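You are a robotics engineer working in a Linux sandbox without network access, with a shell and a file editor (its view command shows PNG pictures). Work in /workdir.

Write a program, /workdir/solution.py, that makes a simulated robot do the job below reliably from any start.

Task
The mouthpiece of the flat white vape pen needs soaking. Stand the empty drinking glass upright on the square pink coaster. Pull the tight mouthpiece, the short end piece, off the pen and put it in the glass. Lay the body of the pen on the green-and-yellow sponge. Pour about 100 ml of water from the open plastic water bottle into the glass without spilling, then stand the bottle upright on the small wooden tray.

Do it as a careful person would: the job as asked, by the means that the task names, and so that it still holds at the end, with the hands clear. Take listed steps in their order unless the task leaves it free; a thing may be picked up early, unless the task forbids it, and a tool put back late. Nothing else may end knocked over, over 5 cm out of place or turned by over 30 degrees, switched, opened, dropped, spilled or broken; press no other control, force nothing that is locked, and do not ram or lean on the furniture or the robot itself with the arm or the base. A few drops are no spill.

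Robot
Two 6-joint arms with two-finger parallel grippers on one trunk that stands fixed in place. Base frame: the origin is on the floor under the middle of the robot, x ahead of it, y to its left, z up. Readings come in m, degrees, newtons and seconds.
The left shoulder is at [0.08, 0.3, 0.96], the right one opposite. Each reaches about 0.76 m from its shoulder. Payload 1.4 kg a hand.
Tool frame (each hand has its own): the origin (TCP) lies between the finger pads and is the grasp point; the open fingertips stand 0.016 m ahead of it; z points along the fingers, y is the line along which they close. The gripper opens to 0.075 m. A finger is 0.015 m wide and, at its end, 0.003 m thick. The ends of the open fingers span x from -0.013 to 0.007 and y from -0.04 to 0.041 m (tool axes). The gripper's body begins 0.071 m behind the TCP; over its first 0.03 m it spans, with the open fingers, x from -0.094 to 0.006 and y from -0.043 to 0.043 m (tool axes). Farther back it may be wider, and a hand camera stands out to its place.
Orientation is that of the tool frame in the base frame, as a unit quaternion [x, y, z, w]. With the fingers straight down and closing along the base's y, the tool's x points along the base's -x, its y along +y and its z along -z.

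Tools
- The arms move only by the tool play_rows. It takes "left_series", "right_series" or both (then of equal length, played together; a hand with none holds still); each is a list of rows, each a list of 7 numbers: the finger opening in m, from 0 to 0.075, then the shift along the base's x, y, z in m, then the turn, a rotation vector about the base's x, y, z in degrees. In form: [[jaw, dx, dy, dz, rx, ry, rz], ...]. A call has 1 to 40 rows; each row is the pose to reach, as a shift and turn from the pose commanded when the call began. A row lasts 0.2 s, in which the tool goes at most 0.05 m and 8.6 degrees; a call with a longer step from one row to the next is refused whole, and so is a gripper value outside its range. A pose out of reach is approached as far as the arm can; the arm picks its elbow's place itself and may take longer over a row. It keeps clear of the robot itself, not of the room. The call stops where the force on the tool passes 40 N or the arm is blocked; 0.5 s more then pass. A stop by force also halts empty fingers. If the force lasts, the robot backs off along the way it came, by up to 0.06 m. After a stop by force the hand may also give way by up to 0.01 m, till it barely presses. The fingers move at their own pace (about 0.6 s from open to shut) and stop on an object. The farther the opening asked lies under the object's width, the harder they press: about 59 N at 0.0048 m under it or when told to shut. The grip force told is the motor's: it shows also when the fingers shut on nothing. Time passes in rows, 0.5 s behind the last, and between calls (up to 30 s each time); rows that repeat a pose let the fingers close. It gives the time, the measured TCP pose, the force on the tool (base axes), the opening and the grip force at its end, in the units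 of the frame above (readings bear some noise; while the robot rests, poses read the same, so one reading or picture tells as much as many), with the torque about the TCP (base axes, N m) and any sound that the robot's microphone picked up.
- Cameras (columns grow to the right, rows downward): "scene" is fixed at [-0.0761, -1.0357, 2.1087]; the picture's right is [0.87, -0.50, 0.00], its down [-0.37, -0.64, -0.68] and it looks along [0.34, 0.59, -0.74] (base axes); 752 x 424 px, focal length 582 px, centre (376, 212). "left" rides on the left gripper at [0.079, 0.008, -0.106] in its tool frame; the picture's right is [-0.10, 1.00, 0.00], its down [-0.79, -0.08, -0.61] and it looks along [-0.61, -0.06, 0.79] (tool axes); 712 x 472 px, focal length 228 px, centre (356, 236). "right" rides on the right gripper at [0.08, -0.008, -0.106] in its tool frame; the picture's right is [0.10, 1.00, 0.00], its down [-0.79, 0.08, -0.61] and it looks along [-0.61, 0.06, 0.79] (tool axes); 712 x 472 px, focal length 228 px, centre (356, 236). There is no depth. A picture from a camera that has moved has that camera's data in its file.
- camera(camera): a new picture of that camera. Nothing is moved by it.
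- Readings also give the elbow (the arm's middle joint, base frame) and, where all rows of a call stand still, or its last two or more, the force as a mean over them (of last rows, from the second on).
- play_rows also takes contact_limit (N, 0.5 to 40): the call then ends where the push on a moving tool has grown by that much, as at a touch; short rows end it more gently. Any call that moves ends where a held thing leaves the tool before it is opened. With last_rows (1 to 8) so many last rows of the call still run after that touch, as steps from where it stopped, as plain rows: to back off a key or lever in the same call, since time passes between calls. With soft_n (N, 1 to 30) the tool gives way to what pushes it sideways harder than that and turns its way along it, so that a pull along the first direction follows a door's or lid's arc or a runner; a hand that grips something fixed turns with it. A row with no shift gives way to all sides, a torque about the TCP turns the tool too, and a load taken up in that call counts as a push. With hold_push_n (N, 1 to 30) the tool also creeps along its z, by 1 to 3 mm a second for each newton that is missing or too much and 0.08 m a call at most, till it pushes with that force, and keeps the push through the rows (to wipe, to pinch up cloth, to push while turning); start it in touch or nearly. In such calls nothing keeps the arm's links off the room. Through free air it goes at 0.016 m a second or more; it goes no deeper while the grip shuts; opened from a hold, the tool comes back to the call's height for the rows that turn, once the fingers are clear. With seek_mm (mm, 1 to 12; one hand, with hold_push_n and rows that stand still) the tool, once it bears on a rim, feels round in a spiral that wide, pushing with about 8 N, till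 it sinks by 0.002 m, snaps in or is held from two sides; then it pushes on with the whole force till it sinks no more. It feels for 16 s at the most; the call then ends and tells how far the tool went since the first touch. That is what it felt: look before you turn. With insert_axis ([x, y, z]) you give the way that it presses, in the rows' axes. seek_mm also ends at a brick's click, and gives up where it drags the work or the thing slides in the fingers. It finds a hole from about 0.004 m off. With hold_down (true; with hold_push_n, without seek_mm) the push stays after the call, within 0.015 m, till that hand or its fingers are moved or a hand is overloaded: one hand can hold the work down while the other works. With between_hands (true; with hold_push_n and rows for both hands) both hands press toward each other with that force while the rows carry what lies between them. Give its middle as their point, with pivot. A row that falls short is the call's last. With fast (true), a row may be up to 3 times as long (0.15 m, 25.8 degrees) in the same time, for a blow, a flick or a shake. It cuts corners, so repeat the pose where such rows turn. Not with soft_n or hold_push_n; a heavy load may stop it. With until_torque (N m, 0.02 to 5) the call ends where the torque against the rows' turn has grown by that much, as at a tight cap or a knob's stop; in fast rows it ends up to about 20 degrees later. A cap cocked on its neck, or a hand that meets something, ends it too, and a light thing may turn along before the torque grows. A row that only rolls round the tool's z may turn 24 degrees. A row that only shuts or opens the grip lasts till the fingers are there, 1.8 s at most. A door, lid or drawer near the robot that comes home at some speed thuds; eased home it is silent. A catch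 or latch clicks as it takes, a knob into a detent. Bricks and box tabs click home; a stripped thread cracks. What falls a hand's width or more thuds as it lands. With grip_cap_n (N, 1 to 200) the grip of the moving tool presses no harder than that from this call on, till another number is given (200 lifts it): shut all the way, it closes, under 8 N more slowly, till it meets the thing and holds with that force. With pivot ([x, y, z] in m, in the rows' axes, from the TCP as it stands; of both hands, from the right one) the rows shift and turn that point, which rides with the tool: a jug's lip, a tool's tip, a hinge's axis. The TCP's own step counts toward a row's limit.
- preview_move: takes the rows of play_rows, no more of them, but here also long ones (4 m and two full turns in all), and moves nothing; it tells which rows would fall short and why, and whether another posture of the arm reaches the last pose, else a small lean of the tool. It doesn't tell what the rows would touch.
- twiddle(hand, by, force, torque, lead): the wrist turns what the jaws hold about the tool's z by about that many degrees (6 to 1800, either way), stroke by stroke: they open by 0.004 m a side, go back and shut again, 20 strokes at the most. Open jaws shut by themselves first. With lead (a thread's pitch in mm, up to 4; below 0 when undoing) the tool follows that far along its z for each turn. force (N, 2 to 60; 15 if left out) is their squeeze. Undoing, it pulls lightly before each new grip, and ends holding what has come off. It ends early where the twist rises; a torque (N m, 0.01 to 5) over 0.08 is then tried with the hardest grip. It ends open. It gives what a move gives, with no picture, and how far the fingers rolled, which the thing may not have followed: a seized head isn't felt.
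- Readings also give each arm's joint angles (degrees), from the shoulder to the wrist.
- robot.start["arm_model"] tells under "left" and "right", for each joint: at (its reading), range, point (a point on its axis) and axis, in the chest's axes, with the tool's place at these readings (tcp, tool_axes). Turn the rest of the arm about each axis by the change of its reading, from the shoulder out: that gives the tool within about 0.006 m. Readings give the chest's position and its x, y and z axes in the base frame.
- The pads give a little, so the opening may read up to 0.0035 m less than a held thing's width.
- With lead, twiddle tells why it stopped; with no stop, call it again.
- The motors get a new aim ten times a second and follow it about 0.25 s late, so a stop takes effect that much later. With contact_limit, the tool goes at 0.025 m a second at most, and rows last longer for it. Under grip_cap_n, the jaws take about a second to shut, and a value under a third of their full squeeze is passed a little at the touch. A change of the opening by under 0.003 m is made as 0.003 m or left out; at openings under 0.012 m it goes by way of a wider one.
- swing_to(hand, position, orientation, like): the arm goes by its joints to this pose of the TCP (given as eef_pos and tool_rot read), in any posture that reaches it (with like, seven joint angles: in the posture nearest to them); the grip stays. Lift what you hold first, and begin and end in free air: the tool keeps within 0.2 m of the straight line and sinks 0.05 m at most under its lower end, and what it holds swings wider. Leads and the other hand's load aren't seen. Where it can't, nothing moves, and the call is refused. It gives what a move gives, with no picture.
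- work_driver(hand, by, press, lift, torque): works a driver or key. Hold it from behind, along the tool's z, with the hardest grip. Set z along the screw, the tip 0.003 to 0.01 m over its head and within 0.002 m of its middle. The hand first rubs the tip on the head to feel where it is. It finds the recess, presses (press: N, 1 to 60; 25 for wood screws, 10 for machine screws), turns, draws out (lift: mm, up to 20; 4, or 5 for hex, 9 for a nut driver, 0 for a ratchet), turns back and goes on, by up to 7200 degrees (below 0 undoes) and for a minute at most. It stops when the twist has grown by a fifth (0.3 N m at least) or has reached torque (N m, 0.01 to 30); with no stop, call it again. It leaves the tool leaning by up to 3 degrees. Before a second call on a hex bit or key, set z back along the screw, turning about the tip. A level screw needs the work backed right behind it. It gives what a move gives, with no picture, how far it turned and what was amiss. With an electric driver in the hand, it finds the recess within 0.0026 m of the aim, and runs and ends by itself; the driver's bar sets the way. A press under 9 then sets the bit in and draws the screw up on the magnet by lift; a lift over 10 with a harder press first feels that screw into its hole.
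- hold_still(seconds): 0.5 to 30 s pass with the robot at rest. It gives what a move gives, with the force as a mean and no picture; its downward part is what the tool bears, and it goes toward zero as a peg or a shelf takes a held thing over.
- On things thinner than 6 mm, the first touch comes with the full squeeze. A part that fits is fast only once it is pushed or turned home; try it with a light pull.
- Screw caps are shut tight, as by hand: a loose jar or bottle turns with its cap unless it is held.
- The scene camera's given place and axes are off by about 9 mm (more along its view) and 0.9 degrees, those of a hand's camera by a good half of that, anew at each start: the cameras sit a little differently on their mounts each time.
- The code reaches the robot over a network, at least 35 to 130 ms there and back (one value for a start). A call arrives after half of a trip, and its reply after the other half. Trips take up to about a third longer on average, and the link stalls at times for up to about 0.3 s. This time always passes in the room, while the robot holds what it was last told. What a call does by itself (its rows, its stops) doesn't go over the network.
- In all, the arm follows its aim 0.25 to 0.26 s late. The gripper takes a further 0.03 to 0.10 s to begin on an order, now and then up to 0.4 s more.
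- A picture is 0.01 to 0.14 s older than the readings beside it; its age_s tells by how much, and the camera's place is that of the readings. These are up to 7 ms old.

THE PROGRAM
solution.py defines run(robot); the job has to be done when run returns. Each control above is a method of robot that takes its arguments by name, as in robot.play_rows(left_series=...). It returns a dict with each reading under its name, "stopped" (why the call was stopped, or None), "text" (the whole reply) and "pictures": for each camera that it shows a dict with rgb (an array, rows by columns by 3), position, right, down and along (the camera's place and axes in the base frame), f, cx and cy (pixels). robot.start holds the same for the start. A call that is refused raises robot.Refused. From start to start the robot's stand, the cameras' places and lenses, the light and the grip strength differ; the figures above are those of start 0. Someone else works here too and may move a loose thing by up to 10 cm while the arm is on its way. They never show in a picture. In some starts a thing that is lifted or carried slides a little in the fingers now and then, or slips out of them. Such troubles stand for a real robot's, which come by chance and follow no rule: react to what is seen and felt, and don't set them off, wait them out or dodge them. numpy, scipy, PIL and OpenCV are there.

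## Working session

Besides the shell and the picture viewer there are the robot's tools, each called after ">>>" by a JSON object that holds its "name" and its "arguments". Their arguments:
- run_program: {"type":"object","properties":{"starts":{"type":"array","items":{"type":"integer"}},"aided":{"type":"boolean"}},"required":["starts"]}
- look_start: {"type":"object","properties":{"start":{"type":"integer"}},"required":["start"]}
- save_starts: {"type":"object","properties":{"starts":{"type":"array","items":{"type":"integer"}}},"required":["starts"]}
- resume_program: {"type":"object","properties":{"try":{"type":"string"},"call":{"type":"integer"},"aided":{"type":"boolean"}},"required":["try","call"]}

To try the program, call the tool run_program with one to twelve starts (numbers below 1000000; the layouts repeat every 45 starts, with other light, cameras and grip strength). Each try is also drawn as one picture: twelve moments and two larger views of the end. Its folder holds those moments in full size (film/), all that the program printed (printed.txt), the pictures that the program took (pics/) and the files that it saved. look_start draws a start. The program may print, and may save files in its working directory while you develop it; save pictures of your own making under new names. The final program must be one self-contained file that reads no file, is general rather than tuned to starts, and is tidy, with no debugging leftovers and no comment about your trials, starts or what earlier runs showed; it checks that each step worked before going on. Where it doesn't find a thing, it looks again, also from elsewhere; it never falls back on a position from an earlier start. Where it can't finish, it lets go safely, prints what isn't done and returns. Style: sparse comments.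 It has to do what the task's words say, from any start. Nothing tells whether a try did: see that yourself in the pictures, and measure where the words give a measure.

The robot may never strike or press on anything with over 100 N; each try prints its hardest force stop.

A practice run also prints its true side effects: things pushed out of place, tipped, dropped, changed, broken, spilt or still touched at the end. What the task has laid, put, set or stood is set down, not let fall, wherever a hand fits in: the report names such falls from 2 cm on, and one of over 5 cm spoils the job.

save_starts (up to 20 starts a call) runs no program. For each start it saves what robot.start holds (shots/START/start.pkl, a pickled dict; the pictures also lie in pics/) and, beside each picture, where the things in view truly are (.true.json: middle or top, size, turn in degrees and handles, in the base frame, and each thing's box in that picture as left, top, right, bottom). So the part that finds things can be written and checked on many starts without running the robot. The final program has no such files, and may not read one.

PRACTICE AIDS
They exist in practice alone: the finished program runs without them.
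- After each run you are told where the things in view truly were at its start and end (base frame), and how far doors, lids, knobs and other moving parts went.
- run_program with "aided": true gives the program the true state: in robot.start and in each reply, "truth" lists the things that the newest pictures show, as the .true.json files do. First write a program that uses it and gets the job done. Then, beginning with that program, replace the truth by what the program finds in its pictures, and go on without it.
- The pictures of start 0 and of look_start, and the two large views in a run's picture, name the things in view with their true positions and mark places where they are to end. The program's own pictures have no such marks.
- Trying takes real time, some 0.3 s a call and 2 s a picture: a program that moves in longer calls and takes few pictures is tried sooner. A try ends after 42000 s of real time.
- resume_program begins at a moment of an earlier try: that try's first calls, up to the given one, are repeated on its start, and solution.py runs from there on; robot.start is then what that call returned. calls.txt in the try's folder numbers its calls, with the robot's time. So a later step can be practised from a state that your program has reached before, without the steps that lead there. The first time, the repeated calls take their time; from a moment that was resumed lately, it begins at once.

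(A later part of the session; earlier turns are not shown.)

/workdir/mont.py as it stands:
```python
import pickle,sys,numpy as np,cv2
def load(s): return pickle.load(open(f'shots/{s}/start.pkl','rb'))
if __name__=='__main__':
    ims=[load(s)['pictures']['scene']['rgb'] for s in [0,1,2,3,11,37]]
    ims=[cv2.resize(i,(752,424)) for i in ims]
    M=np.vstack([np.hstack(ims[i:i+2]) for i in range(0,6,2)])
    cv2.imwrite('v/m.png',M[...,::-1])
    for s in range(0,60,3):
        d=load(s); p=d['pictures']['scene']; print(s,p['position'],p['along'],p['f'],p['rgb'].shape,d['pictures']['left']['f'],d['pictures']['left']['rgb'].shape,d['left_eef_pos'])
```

View /workdir/v/m.png

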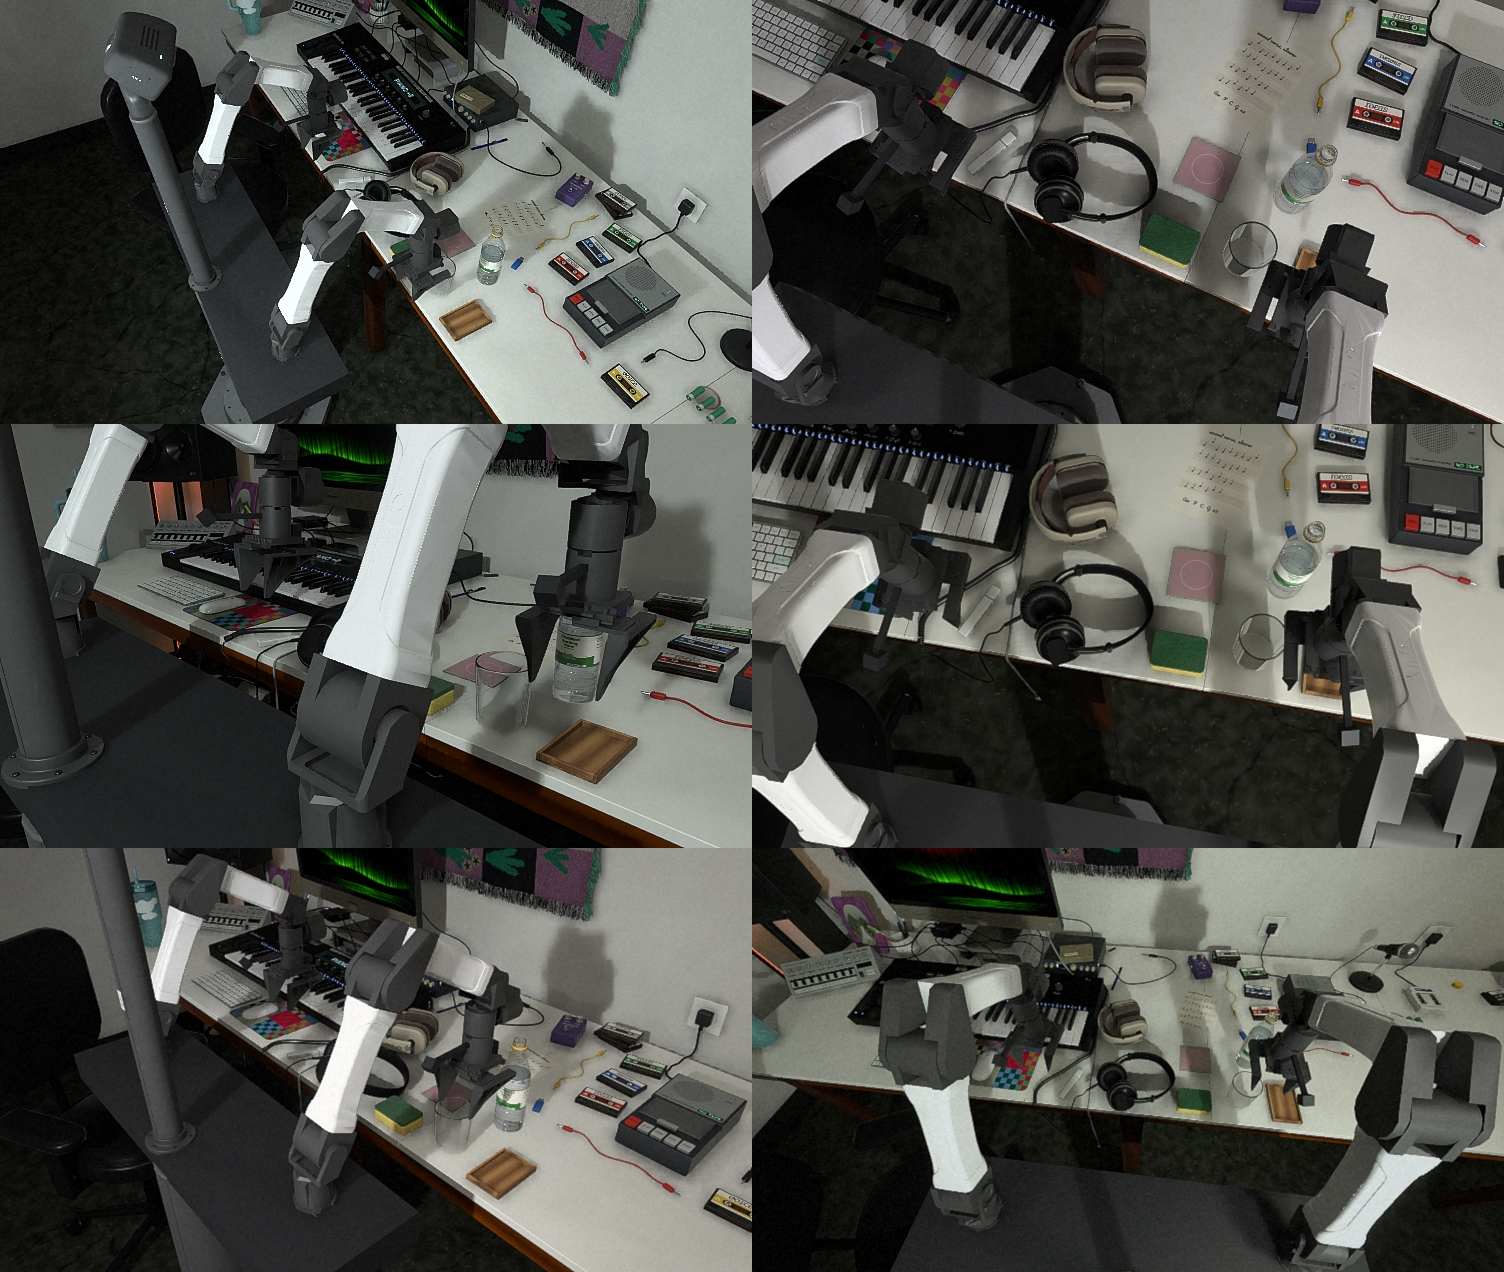

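```bash
cd /workdir; python3 -c "
from mont import *
rows=[]
for s in [1,2,11]:
    d=load(s); rows.append(np.hstack([d['pictures'][c]['rgb'][::-1,::-1] for c in ['left','right']]))
cv2.imwrite('v/m.png',np.vstack(rows)[...,::-1])
"; python3 - <<'E'
import json
for s in [1,11]:
  T={}
  for c in ['scene','left','right']:
    for t in json.load(open(f'/workdir/shots/{s}/pics/000_{c}.true.json'))['things']: T.setdefault(t['name'],t)
  for t in T.values(): print(t)
E
```

```text
{'name': 'drinking glass', 'centre': [0.53, -0.22, 0.796], 'size': [0.08, 0.078, 0.092], 'yaw': -90.0, 'tilt': 0, 'foot_top_z': [0.75, 0.842], 'box': [471, 221, 526, 277]}
{'name': 'coaster', 'centre': [0.66, -0.1, 0.752], 'size': [0.1, 0.1, 0.004], 'yaw': -90.0, 'tilt': 0, 'foot_top_z': [0.75, 0.754], 'box': [420, 137, 490, 203]}
{'name': 'vape pen', 'centre': [0.509, 0.282, 0.756], 'size': [0.022, 0.012, 0.083], 'yaw': 68.0, 'tilt': 90, 'foot_top_z': [0.75, 0.762], 'box': [214, 139, 255, 176]}
{'name': 'vape mouthpiece', 'centre': [0.559, 0.262, 0.756], 'size': [0.022, 0.012, 0.025], 'yaw': 68.0, 'tilt': 90, 'foot_top_z': [0.75, 0.762], 'box': [248, 131, 265, 147]}
{'name': 'sponge', 'centre': [0.5, -0.09, 0.766], 'corners': [[0.53, -0.135, 0.753], [0.53, -0.045, 0.753], [0.47, -0.045, 0.753], [0.47, -0.135, 0.779]], 'top_z': 0.782, 'box': [386, 213, 449, 268]}
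{'name': 'water bottle', 'centre': [0.67, -0.26, 0.856], 'size': [0.064, 0.064, 0.213], 'yaw': -90.0, 'tilt': 0, 'foot_top_z': [0.75, 0.963], 'box': [521, 145, 586, 214]}
{'name': 'wooden tray', 'centre': [0.53, -0.35, 0.756], 'size': [0.12, 0.08, 0.012], 'yaw': 0.0, 'tilt': 0, 'foot_top_z': [0.75, 0.762], 'box': [542, 247, 566, 271]}
{'name': 'end of the coiled cable', 'centre': [0.446, 0.368, 0.756], 'size': [0.013, 0.016, 0.013], 'yaw': -79.0, 'tilt': 6, 'foot_top_z': [0.749, 0.763]}
{'name': 'headphone cable', 'centre': [0.443, 0.3, 0.655], 'corners': [[0.495, 0.223, 0.773], [0.437, 0.366, 0.751], [0.43, 0.367, 0.741], [0.483, 0.227, 0.772]], 'top_z': 0.773, 'box': [175, 172, 258, 224]}
{'name': 'studio headphones', 'centre': [0.532, 0.095, 0.792], 'size': [0.264, 0.164, 0.086], 'yaw': -66.0, 'tilt': 3, 'foot_top_z': [0.745, 0.84], 'box': [257, 131, 406, 224]}
{'name': 'chequered mouse pad', 'centre': [0.584, 0.522, 0.751], 'size': [0.234, 0.2, 0.002], 'yaw': -91.0, 'tilt': 0, 'foot_top_z': [0.75, 0.752], 'box': [87, 27, 215, 111]}
{'name': 'computer mouse', 'centre': [0.554, 0.563, 0.763], 'size': [0.058, 0.112, 0.021], 'yaw': -89.0, 'tilt': 0, 'foot_top_z': [0.752, 0.774]}
{'name': 'B5 piano key', 'centre': [0.705, 0.306, 0.792], 'handles': [[0.666, 0.31, 0.796]], 'moves': 'turns', 'axis': [-0.03, -1.0, 0.0], 'pivot': [0.846, 0.305, 0.79], 'now': -0.0, 'shut_open': [0.0, 3.0], 'box': [246, 23, 293, 86]}
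{'name': 'A5 piano key', 'centre': [0.706, 0.331, 0.792], 'handles': [[0.667, 0.333, 0.796]], 'moves': 'turns', 'axis': [-0.03, -1.0, 0.0], 'pivot': [0.847, 0.328, 0.79], 'now': -0.0, 'shut_open': [0.0, 3.0], 'box': [235, 18, 279, 81]}
{'name': 'G5 piano key', 'centre': [0.707, 0.357, 0.792], 'handles': [[0.668, 0.357, 0.796]], 'moves': 'turns', 'axis': [-0.03, -1.0, 0.0], 'pivot': [0.847, 0.352, 0.79], 'now': -0.0, 'shut_open': [0.0, 3.0], 'box': [224, 13, 267, 76]}
{'name': 'C6 piano key', 'centre': [0.714, 0.285, 0.792], 'handles': [[0.666, 0.286, 0.796]], 'moves': 'turns', 'axis': [-0.03, -1.0, 0.0], 'pivot': [0.846, 0.281, 0.79], 'now': -0.0, 'shut_open': [0.0, 3.0], 'box': [257, 26, 303, 91]}
{'name': 'drinking glass', 'centre': [0.43, -0.27, 0.796], 'size': [0.08, 0.078, 0.092], 'yaw': -90.0, 'tilt': 0, 'foot_top_z': [0.75, 0.842], 'box': [435, 248, 473, 306]}
{'name': 'coaster', 'centre': [0.56, -0.15, 0.752], 'size': [0.1, 0.1, 0.004], 'yaw': -90.0, 'tilt': 0, 'foot_top_z': [0.75, 0.754], 'box': [421, 233, 473, 255]}
{'name': 'vape pen', 'centre': [0.409, 0.232, 0.756], 'size': [0.022, 0.012, 0.083], 'yaw': 68.0, 'tilt': 90, 'foot_top_z': [0.75, 0.762], 'box': [287, 200, 319, 212]}
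{'name': 'vape mouthpiece', 'centre': [0.459, 0.212, 0.756], 'size': [0.022, 0.012, 0.025], 'yaw': 68.0, 'tilt': 90, 'foot_top_z': [0.75, 0.762], 'box': [318, 198, 326, 206]}
{'name': 'sponge', 'centre': [0.4, -0.14, 0.766], 'corners': [[0.43, -0.185, 0.753], [0.43, -0.095, 0.753], [0.37, -0.095, 0.753], [0.37, -0.185, 0.779]], 'top_z': 0.782, 'box': [375, 247, 423, 288]}
{'name': 'water bottle', 'centre': [0.57, -0.31, 0.856], 'size': [0.064, 0.064, 0.213], 'yaw': -90.0, 'tilt': 0, 'foot_top_z': [0.75, 0.963], 'box': [494, 189, 531, 285]}
{'name': 'wooden tray', 'centre': [0.43, -0.4, 0.756], 'size': [0.12, 0.08, 0.012], 'yaw': 0.0, 'tilt': 0, 'foot_top_z': [0.75, 0.762], 'box': [466, 299, 537, 352]}
{'name': 'end of the coiled cable', 'centre': [0.346, 0.318, 0.756], 'size': [0.013, 0.016, 0.013], 'yaw': -79.0, 'tilt': 6, 'foot_top_z': [0.749, 0.763]}
{'name': 'G5 piano key', 'centre': [0.607, 0.307, 0.792], 'handles': [[0.568, 0.307, 0.796]], 'moves': 'turns', 'axis': [-0.03, -1.0, 0.0], 'pivot': [0.747, 0.302, 0.79], 'now': -0.0, 'shut_open': [0.0, 3.0], 'box': [324, 159, 343, 170]}
{'name': 'A5 piano key', 'centre': [0.606, 0.281, 0.792], 'handles': [[0.567, 0.283, 0.796]], 'moves': 'turns', 'axis': [-0.03, -1.0, 0.0], 'pivot': [0.747, 0.278, 0.79], 'now': -0.0, 'shut_open': [0.0, 3.0], 'box': [329, 163, 344, 173]}
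{'name': 'F5 piano key', 'centre': [0.607, 0.332, 0.792], 'handles': [[0.568, 0.33, 0.796]], 'moves': 'turns', 'axis': [-0.03, -1.0, 0.0], 'pivot': [0.748, 0.325, 0.79], 'now': -0.0, 'shut_open': [0.0, 3.0], 'box': [319, 156, 338, 167]}
{'name': 'B5 piano key', 'centre': [0.605, 0.256, 0.792], 'handles': [[0.566, 0.26, 0.796]], 'moves': 'turns', 'axis': [-0.03, -1.0, 0.0], 'pivot': [0.746, 0.255, 0.79], 'now': -0.0, 'shut_open': [0.0, 3.0], 'box': [334, 167, 344, 176]}
{'name': 'chequered mouse pad', 'centre': [0.484, 0.472, 0.751], 'size': [0.234, 0.2, 0.002], 'yaw': -91.0, 'tilt': 0, 'foot_top_z': [0.75, 0.752], 'box': [229, 148, 319, 192]}
{'name': 'E5 piano key', 'centre': [0.609, 0.351, 0.792], 'handles': [[0.569, 0.354, 0.796]], 'moves': 'turns', 'axis': [-0.03, -1.0, 0.0], 'pivot': [0.749, 0.349, 0.79], 'now': -0.0, 'shut_open': [0.0, 3.0], 'box': [314, 150, 346, 164]}
{'name': 'D5 piano key', 'centre': [0.61, 0.376, 0.792], 'handles': [[0.57, 0.377, 0.796]], 'moves': 'turns', 'axis': [-0.03, -1.0, 0.0], 'pivot': [0.749, 0.372, 0.79], 'now': -0.0, 'shut_open': [0.0, 3.0], 'box': [310, 151, 329, 161]}
{'name': 'C6 piano key', 'centre': [0.614, 0.235, 0.792], 'handles': [[0.566, 0.236, 0.796]], 'moves': 'turns', 'axis': [-0.03, -1.0, 0.0], 'pivot': [0.746, 0.231, 0.79], 'now': -0.0, 'shut_open': [0.0, 3.0]}
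```

View /workdir/v/m.png

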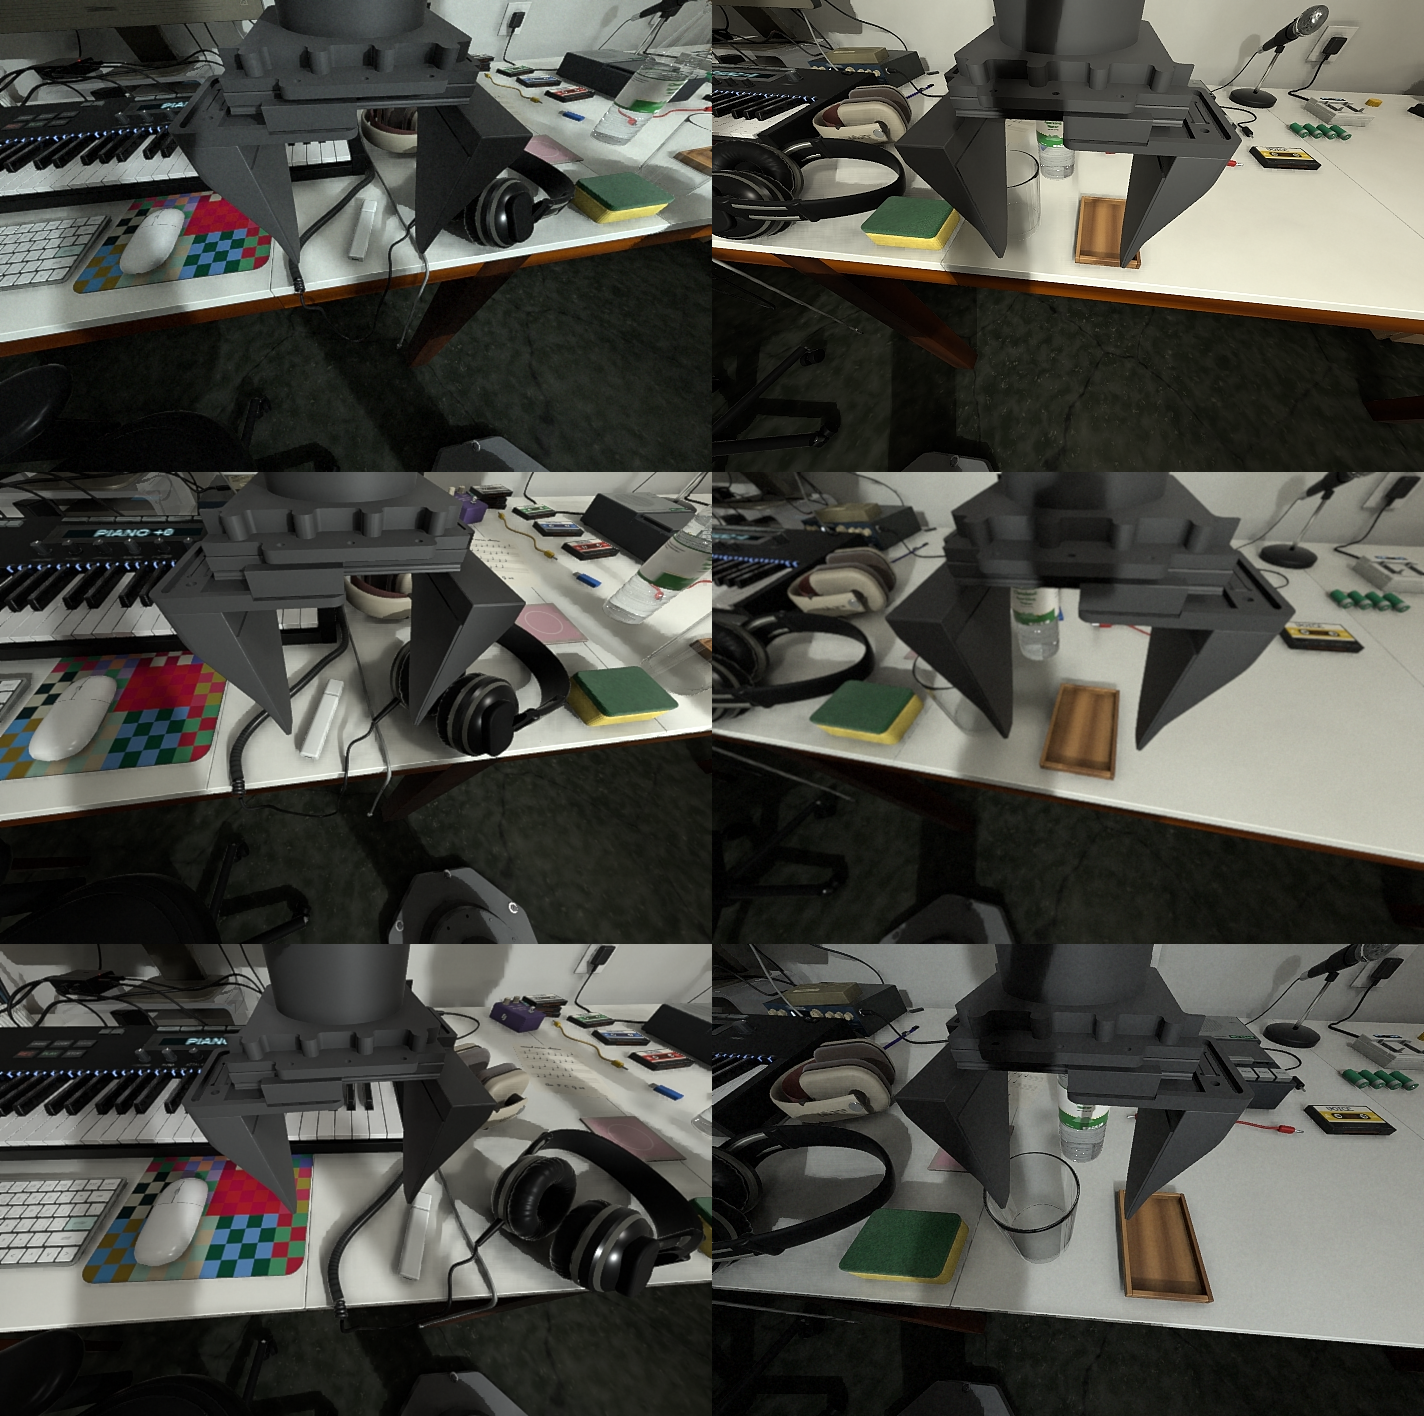

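```bash
cd /workdir; cat > kin.py <<'E'
import numpy as np, pickle
from scipy.spatial.transform import Rotation as Rot
from scipy.optimize import least_squares
J=[0,1,3,4,5,6]
class Arm:
    def __init__(s,m,chest=np.array([0,0,0.96])):
        s.at=np.radians(m['at'])[J]; s.rng=np.radians(m['range'])[J]
        s.pt=np.array(m['point'])[J]+chest; s.ax=np.array(m['axis'])[J]; s.ax/=np.linalg.norm(s.ax,axis=1)[:,None]
        s.tcp=np.array(m['tcp'])+chest; s.R0=Rot.from_matrix(np.array(m['tool_axes']).T).as_matrix()
    def fk(s,q,full=False):
        R=np.eye(3);t=np.zeros(3);P=[];A=[]
        Rs=Rot.from_rotvec(s.ax*(q-s.at)[:,None]).as_matrix()
        for i in range(6):
            P.append(R@s.pt[i]+t);A.append(R@s.ax[i])
            t=t+R@(s.pt[i]-Rs[i]@s.pt[i]);R=R@Rs[i]
        if full: return R@s.tcp+t,R@s.R0,np.array(P),np.array(A)
        return R@s.tcp+t,R@s.R0
    def ik(s,p,R,q0=None):
        q=s.at.copy() if q0 is None else q0.copy()
        for it in range(100):
            pp,RR,P,A=s.fk(q,True)
            e=np.r_[p-pp,0.2*Rot.from_matrix(R@RR.T).as_rotvec()]
            if np.linalg.norm(e)<1e-5:break
            Jm=np.vstack([np.cross(A,pp-P).T,0.2*A.T])
            dq=Jm.T@np.linalg.solve(Jm@Jm.T+1e-4*np.eye(6),e)
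            dq*=min(1,0.3/np.abs(dq).max())
            q=np.clip(q+dq,s.rng[:,0],s.rng[:,1])
        return q,np.linalg.norm(e)
DOWN=np.diag([-1.,1,-1])
def ori(yaw,pitch,roll=0):
    """pitch 0 = straight down, 90 = level, pointing along yaw"""
    return Rot.from_euler('z',yaw,degrees=True).as_matrix()@Rot.from_euler('y',-pitch,degrees=True).as_matrix()@DOWN@Rot.from_euler('z',roll,degrees=True).as_matrix()
if __name__=='__main__':
    d=pickle.load(open('shots/0/start.pkl','rb'))
    a=Arm(d['arm_model']['right'])
    np.set_printoptions(precision=1,suppress=True,linewidth=150)
    for z in [0.76,0.83,0.9,1.0,1.1]:
        print('z',z)
        for pitch in [-20,0,15,30,45,60,75,90]:
            ok=[r for r in np.arange(0.2,0.85,0.02) if a.ik(np.array([0.06+r,-0.3,z]),ori(0,pitch))[1]<1e-3]
            print('  pitch',pitch,'r from j1: %.2f..%.2f'%(min(ok),max(ok)) if ok else None)
E
python3 kin.py
cat > solution.py <<'E'
import numpy as np, pickle, time, os, sys
def run(robot):
    print(os.getcwd(), sys.version, [m for m in dir(robot) if not m.startswith('_')])
    print(robot.start.keys())
    print(robot.start.get('truth'))
    r=robot.play_rows(right_series=[[0.075,0,0,0.04*i,0,-7*i,0] for i in range(1,6)], left_series=[[0.075,0,0,0.04*i,0,-7*i,0] for i in range(1,6)])
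    print(r['text']); print(r.keys(), r['pictures'].keys())
    r=robot.hold_still(seconds=0.5)
    print(r['text']); print(r.keys(), r['pictures'].keys())
    r=robot.camera(camera='right')
    print(r['text']); print(r.keys(), r['pictures'].keys())
    r=robot.preview_move(right_series=[[0.075,0.5,0,0,0,0,0]])
    print(r['text']); print(r.keys())
E
```

```text
z 0.76
  pitch -20 r from j1: 0.20..0.40
  pitch 0 r from j1: 0.20..0.48
  pitch 15 r from j1: 0.20..0.54
  pitch 30 r from j1: 0.20..0.60
  pitch 45 r from j1: 0.26..0.66
  pitch 60 r from j1: 0.32..0.72
  pitch 75 r from j1: 0.46..0.74
  pitch 90 r from j1: 0.58..0.74
z 0.83
  pitch -20 r from j1: 0.20..0.38
  pitch 0 r from j1: 0.20..0.48
  pitch 15 r from j1: 0.20..0.54
  pitch 30 r from j1: 0.20..0.60
  pitch 45 r from j1: 0.22..0.66
  pitch 60 r from j1: 0.30..0.72
  pitch 75 r from j1: 0.38..0.74
  pitch 90 r from j1: 0.56..0.76
z 0.9
  pitch -20 r from j1: 0.20..0.32
  pitch 0 r from j1: 0.20..0.44
  pitch 15 r from j1: 0.20..0.52
  pitch 30 r from j1: 0.20..0.58
  pitch 45 r from j1: 0.20..0.64
  pitch 60 r from j1: 0.20..0.70
  pitch 75 r from j1: 0.32..0.74
  pitch 90 r from j1: 0.48..0.76
z 1.0
  pitch -20 None
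  pitch 0 r from j1: 0.20..0.34
  pitch 15 r from j1: 0.20..0.46
  pitch 30 r from j1: 0.20..0.54
  pitch 45 r from j1: 0.20..0.60
  pitch 60 r from j1: 0.20..0.68
  pitch 75 r from j1: 0.20..0.72
  pitch 90 r from j1: 0.24..0.76
z 1.1
  pitch -20 None
  pitch 0 None
  pitch 15 None
  pitch 30 r from j1: 0.20..0.46
  pitch 45 r from j1: 0.20..0.54
  pitch 60 r from j1: 0.20..0.62
  pitch 75 r from j1: 0.20..0.68
  pitch 90 r from j1: 0.20..0.74
```

>>> {"name": "run_program", "arguments": {"starts": [0], "aided": true}}

```text
start 0: the program ran to its end; ended at 3 s after 4 calls; force stops 0; side effects: none; picture: runs/004_start0/film.png
truly, at the start (base frame, m): drinking glass middle [0.53, -0.27, 0.796], turned -90.0 degrees; coaster middle [0.66, -0.15, 0.752], turned -90.0 degrees; vape pen middle [0.509, 0.232, 0.756], turned 68.0 degrees; vape mouthpiece middle [0.559, 0.212, 0.756], turned 68.0 degrees; sponge middle [0.5, -0.14, 0.766]; water bottle middle [0.67, -0.31, 0.856], turned -90.0 degrees; wooden tray middle [0.53, -0.4, 0.756], turned 0.0 degrees; end of the coiled cable middle [0.446, 0.318, 0.756], turned -79.0 degrees; headphone cable middle [0.443, 0.25, 0.655]; studio headphones middle [0.532, 0.045, 0.792], turned -66.0 degrees; computer mouse middle [0.554, 0.513, 0.763], turned -89.0 degrees; chequered mouse pad middle [0.584, 0.472, 0.751], turned -91.0 degrees; menu mouse button middle [0.587, 0.5, 0.764], slid to -0.0 (shut 0.0, open 0.001); main mouse button middle [0.587, 0.527, 0.763], slid to -0.0 (shut 0.0, open 0.001); A5 piano key middle [0.706, 0.281, 0.792], turned to -0.0 degrees (shut 0.0, open 3.0); G5 piano key middle [0.707, 0.307, 0.792], turned to -0.0 degrees (shut 0.0, open 3.0)
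truly, at the end (base frame, m): drinking glass middle [0.53, -0.27, 0.796], turned -90.0 degrees; coaster middle [0.66, -0.15, 0.752], turned -90.0 degrees; vape pen middle [0.509, 0.232, 0.756], turned 68.0 degrees; vape mouthpiece middle [0.559, 0.212, 0.756], turned 68.0 degrees; sponge middle [0.5, -0.14, 0.766]; water bottle middle [0.67, -0.31, 0.856], turned -90.0 degrees; wooden tray middle [0.53, -0.4, 0.756], turned 0.0 degrees; end of the coiled cable middle [0.446, 0.318, 0.756], turned -79.0 degrees; studio headphones middle [0.532, 0.045, 0.792], turned -66.0 degrees; computer mouse middle [0.554, 0.513, 0.763], turned -89.0 degrees; chequered mouse pad middle [0.584, 0.472, 0.751], turned -91.0 degrees; menu mouse button middle [0.587, 0.5, 0.764], slid to -0.0 (shut 0.0, open 0.001); A5 piano key middle [0.706, 0.281, 0.792], turned to -0.0 degrees (shut 0.0, open 3.0); G5 piano key middle [0.707, 0.307, 0.792], turned to -0.0 degrees (shut 0.0, open 3.0); B5 piano key middle [0.705, 0.256, 0.792], turned to -0.0 degrees (shut 0.0, open 3.0); F5 piano key middle [0.707, 0.332, 0.792], turned to -0.0 degrees (shut 0.0, open 3.0)
truly, parts that move: menu mouse button slides from 0 (shut) to 1 (open) mm: -0 at the start, -0 to -0 on the way, -0 at the end; main mouse button slides from 0 (shut) to 1 (open) mm: -0 at the start, -0 to -0 on the way, -0 at the end; A5 piano key turns from 0 (shut) to 3 (open) degrees: -0 at the start, -0 to -0 on the way, -0 at the end; G5 piano key turns from 0 (shut) to 3 (open) degrees: -0 at the start, -0 to -0 on the way, -0 at the end; B5 piano key turns from 0 (shut) to 3 (open) degrees: -0 at the start, -0 to -0 on the way, -0 at the end; F5 piano key turns from 0 (shut) to 3 (open) degrees: -0 at the start, -0 to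 -0 on the way, -0 at the end
 0.5, 3.4]
right_wrist_torque: [0.02, 0.06, 0.03]
right_opening: 0.0749
right_grasp_force: 0.0
right_joint angles: [-0.3, -4.3, 0.0, 89.3, 60.3, 89.9, -0.3]
right_elbow: [0.0601, -0.2999, 1.223]
left joints allow a turn about the tool's z of: [120.0, -120.0]
right joints allow a turn about the tool's z of: [120.0, -120.0]
chest position: [-0.0001, 0.0001, 0.96]
chest axes: [[1.0, 0.0, 0.0001], [0.0, 1.0, 0.0], [-0.0001, 0.0, 1.0]]
dict_keys(['stopped', 'text', 'time_s', 'left_eef_pos', 'left_tool_rot', 'left_ft_force', 'left_wrist_torque', 'left_opening', 'left_grasp_force', 'left_joint angles', 'left_elbow', 'right_eef_pos', 'right_tool_rot', 'right_ft_force', 'right_wrist_torque', 'right_opening', 'right_grasp_force', 'right_joint angles', 'right_elbow', "left joints allow a turn about the tool's z of", "right joints allow a turn about the tool's z of", 'chest position', 'chest axes', 'truth', 'pictures']) dict_keys([])
time_s: 2.8
left_eef_pos: [0.3976, 0.3018, 1.0811]
left_tool_rot: [0.001, 0.955, -0.002, 0.297]
left_ft_force: [-1.1, -0.7, -2.7]
left_mean force: [-0.8, -0.51, -2.25]
left_wrist_torque: [0.07, -0.03, 0.04]
left_opening: 0.0749
left_grasp_force: 0.1
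left_joint angles: [-0.5, -4.7, 0.0, 89.7, 60.4, 89.5, -0.5]
left_elbow: [0.059, 0.3, 1.223]
right_eef_pos: [0.3997, -0.3022, 1.082]
right_tool_rot: [0.0, 0.955, 0.0, 0.298]
right_ft_force: [1.5, -0.4, 0.3]
right_mean force: [1.93, 0.21, 0.96]
right_wrist_torque: [0.03, -0.04, 0.0]
right_opening: 0.0749
right_grasp_force: 0.0
right_joint angles: [-0.4, -4.3, 0.0, 89.3, 60.3, 89.8, -0.3]
right_elbow: [0.0601, -0.2999, 1.223]
chest position: [-0.0, 0.0001, 0.96]
chest axes: [[1.0, 0.0, 0.0], [0.0, 1.0, 0.0], [0.0, 0.0, 1.0]]
dict_keys(['stopped', 'text', 'time_s', 'left_eef_pos', 'left_tool_rot', 'left_ft_force', 'left_mean force', 'left_wrist_torque', 'left_opening', 'left_grasp_force', 'left_joint angles', 'left_elbow', 'right_eef_pos', 'right_tool_rot', 'right_ft_force', 'right_mean force', 'right_wrist_torque', 'right_opening', 'right_grasp_force', 'right_joint angles', 'right_elbow', 'chest position', 'chest axes', 'truth', 'pictures']) dict_keys([])
taken
dict_keys(['stopped', 'text', 'taken', 'truth', 'pictures']) dict_keys(['right'])
right hand would fall short: row 1 (row 1: the arm can't take that pose from this posture; short by 0.332 m and 0.0 degrees; no clear posture reaches the last pose from here)
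dict_keys(['stopped', 'text', 'right hand would fall short', 'truth', 'pictures'])
```

```bash
cd /workdir; ls -R runs | head -60; head -c 1200 runs/004_start0/printed.txt; echo; cat runs/004_start0/calls.txt; grep -n "time_s" -A3 runs/004_start0/printed.txt | cut -c1-200 | head -20; grep -n "dict_keys" runs/004_start0/printed.txt | cut -c1-100; grep -n "dict_keys" runs/004_start0/printed.txt | rev | cut -c1-60 | rev
```

```text
runs:
004_start0

runs/004_start0:
calls.txt
film
film.png
pics
printed.txt
solution.py

runs/004_start0/film:
00_0s.png
01_0s.png
02_0s.png
03_0s.png
04_0s.png
05_0s.png
06_3s.png
07_3s.png
08_3s.png
09_3s.png
10_3s.png
11_3s.png

runs/004_start0/pics:
000_left.json
000_left.png
000_right.json
000_right.png
000_scene.json
000_scene.png
003_right.json
003_right.png
/workdir/runs/004_start0 3.13.15 (main, Aug  5 2026, 12:25:43) [GCC 15.3.0] ['Refused', 'start']
dict_keys(['stopped', 'text', 'time_s', 'left_eef_pos', 'left_tool_rot', 'left_ft_force', 'left_wrist_torque', 'left_opening', 'left_grasp_force', 'left_joint angles', 'left_elbow', 'right_eef_pos', 'right_tool_rot', 'right_ft_force', 'right_wrist_torque', 'right_opening', 'right_grasp_force', 'right_joint angles', 'right_elbow', 'chest position', 'chest axes', 'truth', 'pictures', 'arm_model'])
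[{'name': 'drinking glass', 'centre': [0.53, -0.27, 0.796], 'size': [0.08, 0.078, 0.092], 'yaw': -90.0, 'tilt': 0, 'foot_top_z': [0.75, 0.842]}, {'name': 'coaster', 'centre': [0.66, -0.15, 0.752], 'size': [0.1, 0.1, 0.004], 'yaw': -90.0, 'tilt': 0, 'foot_top_z': [0.75, 0.754]}, {'name': 'vape pen', 'centre': [0.509, 0.232, 0.756], 'size': [0.022, 0.012, 0.083], 'yaw': 68.0, 'tilt': 90, 'foot_top_z': [0.75, 0.762]}, {'name': 'vape mouthpiece', 'centre': [0.559, 0.212, 0.756], 'size': [0.022, 0.012, 0.025], 'yaw': 68.0, 'tilt': 90, 'foot_top_z': [0.75, 0.762]}, {'name': 'sponge', 'centre': [0.5, -0.14, 0.766], 'corners': [[0.53, -0.185, 0.753], [0.53, -0.095, 0.753], [0.47, -0.095, 0.753], [0.47, 
1 1.7 s play_rows
2 2.8 s hold_still
3 2.8 s camera
4 2.9 s preview_move
2:dict_keys(['stopped', 'text', 'time_s', 'left_eef_pos', 'left_tool_rot', 'left_ft_force', 'left_wrist_torque', 'left_opening', 'left_grasp_force', 'left_joint angles', 'left_elbow', 'right_eef_pos',
3-[{'name': 'drinking glass', 'centre': [0.53, -0.27, 0.796], 'size': [0.08, 0.078, 0.092], 'yaw': -90.0, 'tilt': 0, 'foot_top_z': [0.75, 0.842]}, {'name': 'coaster', 'centre': [0.66, -0.15, 0.752], '
4:time_s: 1.7
5-left_eef_pos: [0.3975, 0.3018, 1.081]
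6-left_tool_rot: [0.001, 0.955, -0.002, 0.297]
7-left_ft_force: [-0.7, -0.9, -3.2]
--
25:dict_keys(['stopped', 'text', 'time_s', 'left_eef_pos', 'left_tool_rot', 'left_ft_force', 'left_wrist_torque', 'left_opening', 'left_grasp_force', 'left_joint angles', 'left_elbow', 'right_eef_pos'
26:time_s: 2.8
27-left_eef_pos: [0.3976, 0.3018, 1.0811]
28-left_tool_rot: [0.001, 0.955, -0.002, 0.297]
29-left_ft_force: [-1.1, -0.7, -2.7]
--
47:dict_keys(['stopped', 'text', 'time_s', 'left_eef_pos', 'left_tool_rot', 'left_ft_force', 'left_mean force', 'left_wrist_torque', 'left_opening', 'left_grasp_force', 'left_joint angles', 'left_elbo
48-taken
49-dict_keys(['stopped', 'text', 'taken', 'truth', 'pictures']) dict_keys(['right'])
50-right hand would fall short: row 1 (row 1: the arm can't take that pose from this posture; short by 0.332 m and 0.0 degrees; no clear posture reaches the last pose from here)
2:dict_keys(['stopped', 'text', 'time_s', 'left_eef_pos', 'left_tool_rot', 'left_ft_force', 'left_wr
25:dict_keys(['stopped', 'text', 'time_s', 'left_eef_pos', 'left_tool_rot', 'left_ft_force', 'left_w
47:dict_keys(['stopped', 'text', 'time_s', 'left_eef_pos', 'left_tool_rot', 'left_ft_force', 'left_m
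49:dict_keys(['stopped', 'text', 'taken', 'truth', 'pictures']) dict_keys(['right'])
51:dict_keys(['stopped', 'text', 'right hand would fall short', 'truth', 'pictures'])bash: rev: command not found
bash: rev: command not found
```

View /workdir/runs/004_start0/film.png

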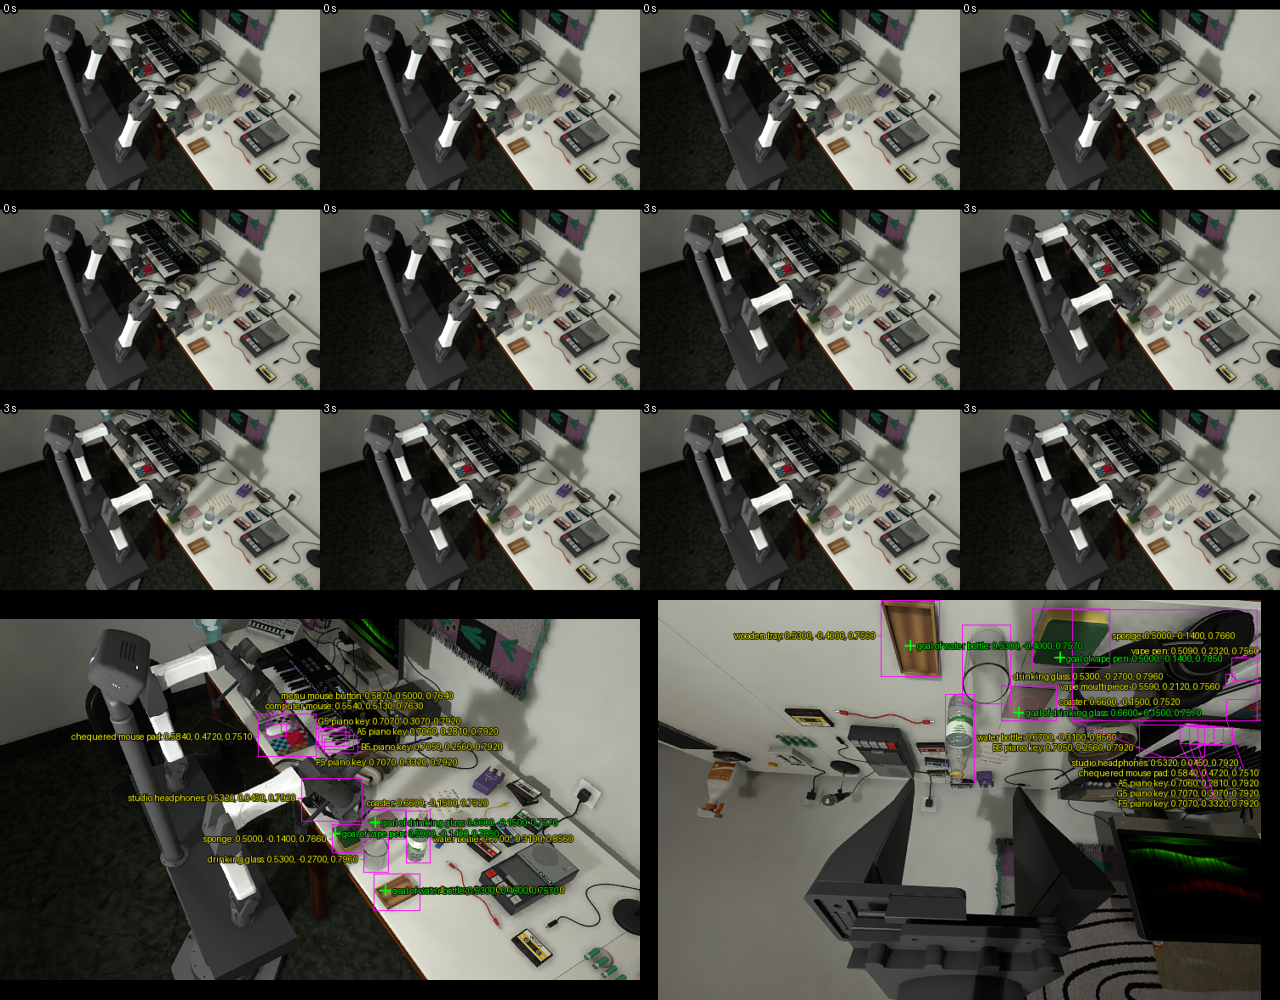

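```bash
cd /workdir; cat > dev.py <<'E'
import numpy as np, pickle, cv2
from scipy.spatial.transform import Rotation as Rot
from kin import Arm, ori, DOWN
np.set_printoptions(precision=4,suppress=True,linewidth=160)
class Dev:
    def __init__(s,robot):
        s.robot=robot; s.r=robot.start; s.log=[]
        s.jaw={h:min(0.075,s.r[h+'_opening']+0.0001) for h in('left','right')}
        s.model=robot.start.get('arm_model')
        s.truth={t['name']:t for t in robot.start.get('truth',[])}
    def upd(s,r):
        if 'left_eef_pos' in r: s.r=r
        for t in r.get('truth',[]): s.truth[t['name']]=t
        if r['stopped']: print('STOP',r['stopped'])
        return r
    def pose(s,h): return np.array(s.r[h+'_eef_pos']),Rot.from_quat(s.r[h+'_tool_rot']).as_matrix()
    def go(s,step=0.035,ang=7,hold=1,kw={},**t):
        """t: hand=(p,R[,jaw])"""
        D={};n=1
        for h,v in t.items():
            p,R=s.pose(h)
            dp=np.zeros(3) if v[0] is None else np.array(v[0])-p
            dr=np.zeros(3) if v[1] is None else Rot.from_matrix(v[1]@R.T).as_rotvec(degrees=True)
            if len(v)>2: s.jaw[h]=v[2]
            D[h]=(dp,dr); n=max(n,int(np.ceil(np.linalg.norm(dp)/step)),int(np.ceil(np.linalg.norm(dr)/ang)))
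        n=min(n,40-hold)
        a={h+'_series':[[s.jaw[h],*map(float,dp*min(i,n)/n),*map(float,dr*min(i,n)/n)] for i in range(1,n+1+hold)] for h,(dp,dr) in D.items()}
        return s.upd(s.robot.play_rows(**a,**kw))
    def pic(s,c,tag=''):
        r=s.upd(s.robot.camera(camera=c)); p=r['pictures'][c]
        s.log.append(dict(cam=c,tag=tag,pic=p,r={k:v for k,v in s.r.items() if k not in('pictures','text','truth')},truth=r.get('truth')))
        return p
    def save(s,name='log.pkl'):
        pickle.dump(dict(log=s.log,model=s.model,truth=s.truth),open(name,'wb'))
E
cat > solution.py <<'E'
import sys; sys.path.insert(0,'/workdir')
from dev import *
def run(robot):
    d=Dev(robot)
    d.pic('left');d.pic('right')
    A={h:Arm(d.model[h]) for h in('left','right')}
    rng=np.random.default_rng(1)
    d.go(left=([0.38,0.3,1.03],ori(0,25)),right=([0.38,-0.3,1.03],ori(0,25)))
    d.pic('left');d.pic('right')
    for k in range(22):
        T={}
        for h,sg in(('left',1),('right',-1)):
            while True:
                p=np.array([rng.uniform(0.3,0.62),sg*rng.uniform(0.12,0.45),rng.uniform(1.02,1.12) if h=='right' else rng.uniform(0.92,1.1)])
                yaw=np.degrees(np.arctan2(p[1]-0.3*sg,p[0]-0.06))+rng.uniform(-25,25)
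                R=ori(yaw,rng.uniform(0,45),rng.uniform(-50,50))
                if A[h].ik(p,R)[1]<1e-4 and A[h].ik(p+[0.02,0,0.02],R)[1]<1e-4: break
            T[h]=(p,R)
        d.go(**T,hold=2)
        for h in T:
            p,R=d.pose(h); print(k,h,(p-T[h][0])*1000,Rot.from_matrix(R@T[h][1].T).as_rotvec(degrees=True).round(1),d.r[h+'_ft_force'],d.r[h+'_wrist_torque'])
        d.pic('left');d.pic('right')
    d.pic('scene')
    d.save()
E
```

```text
(no output)
```

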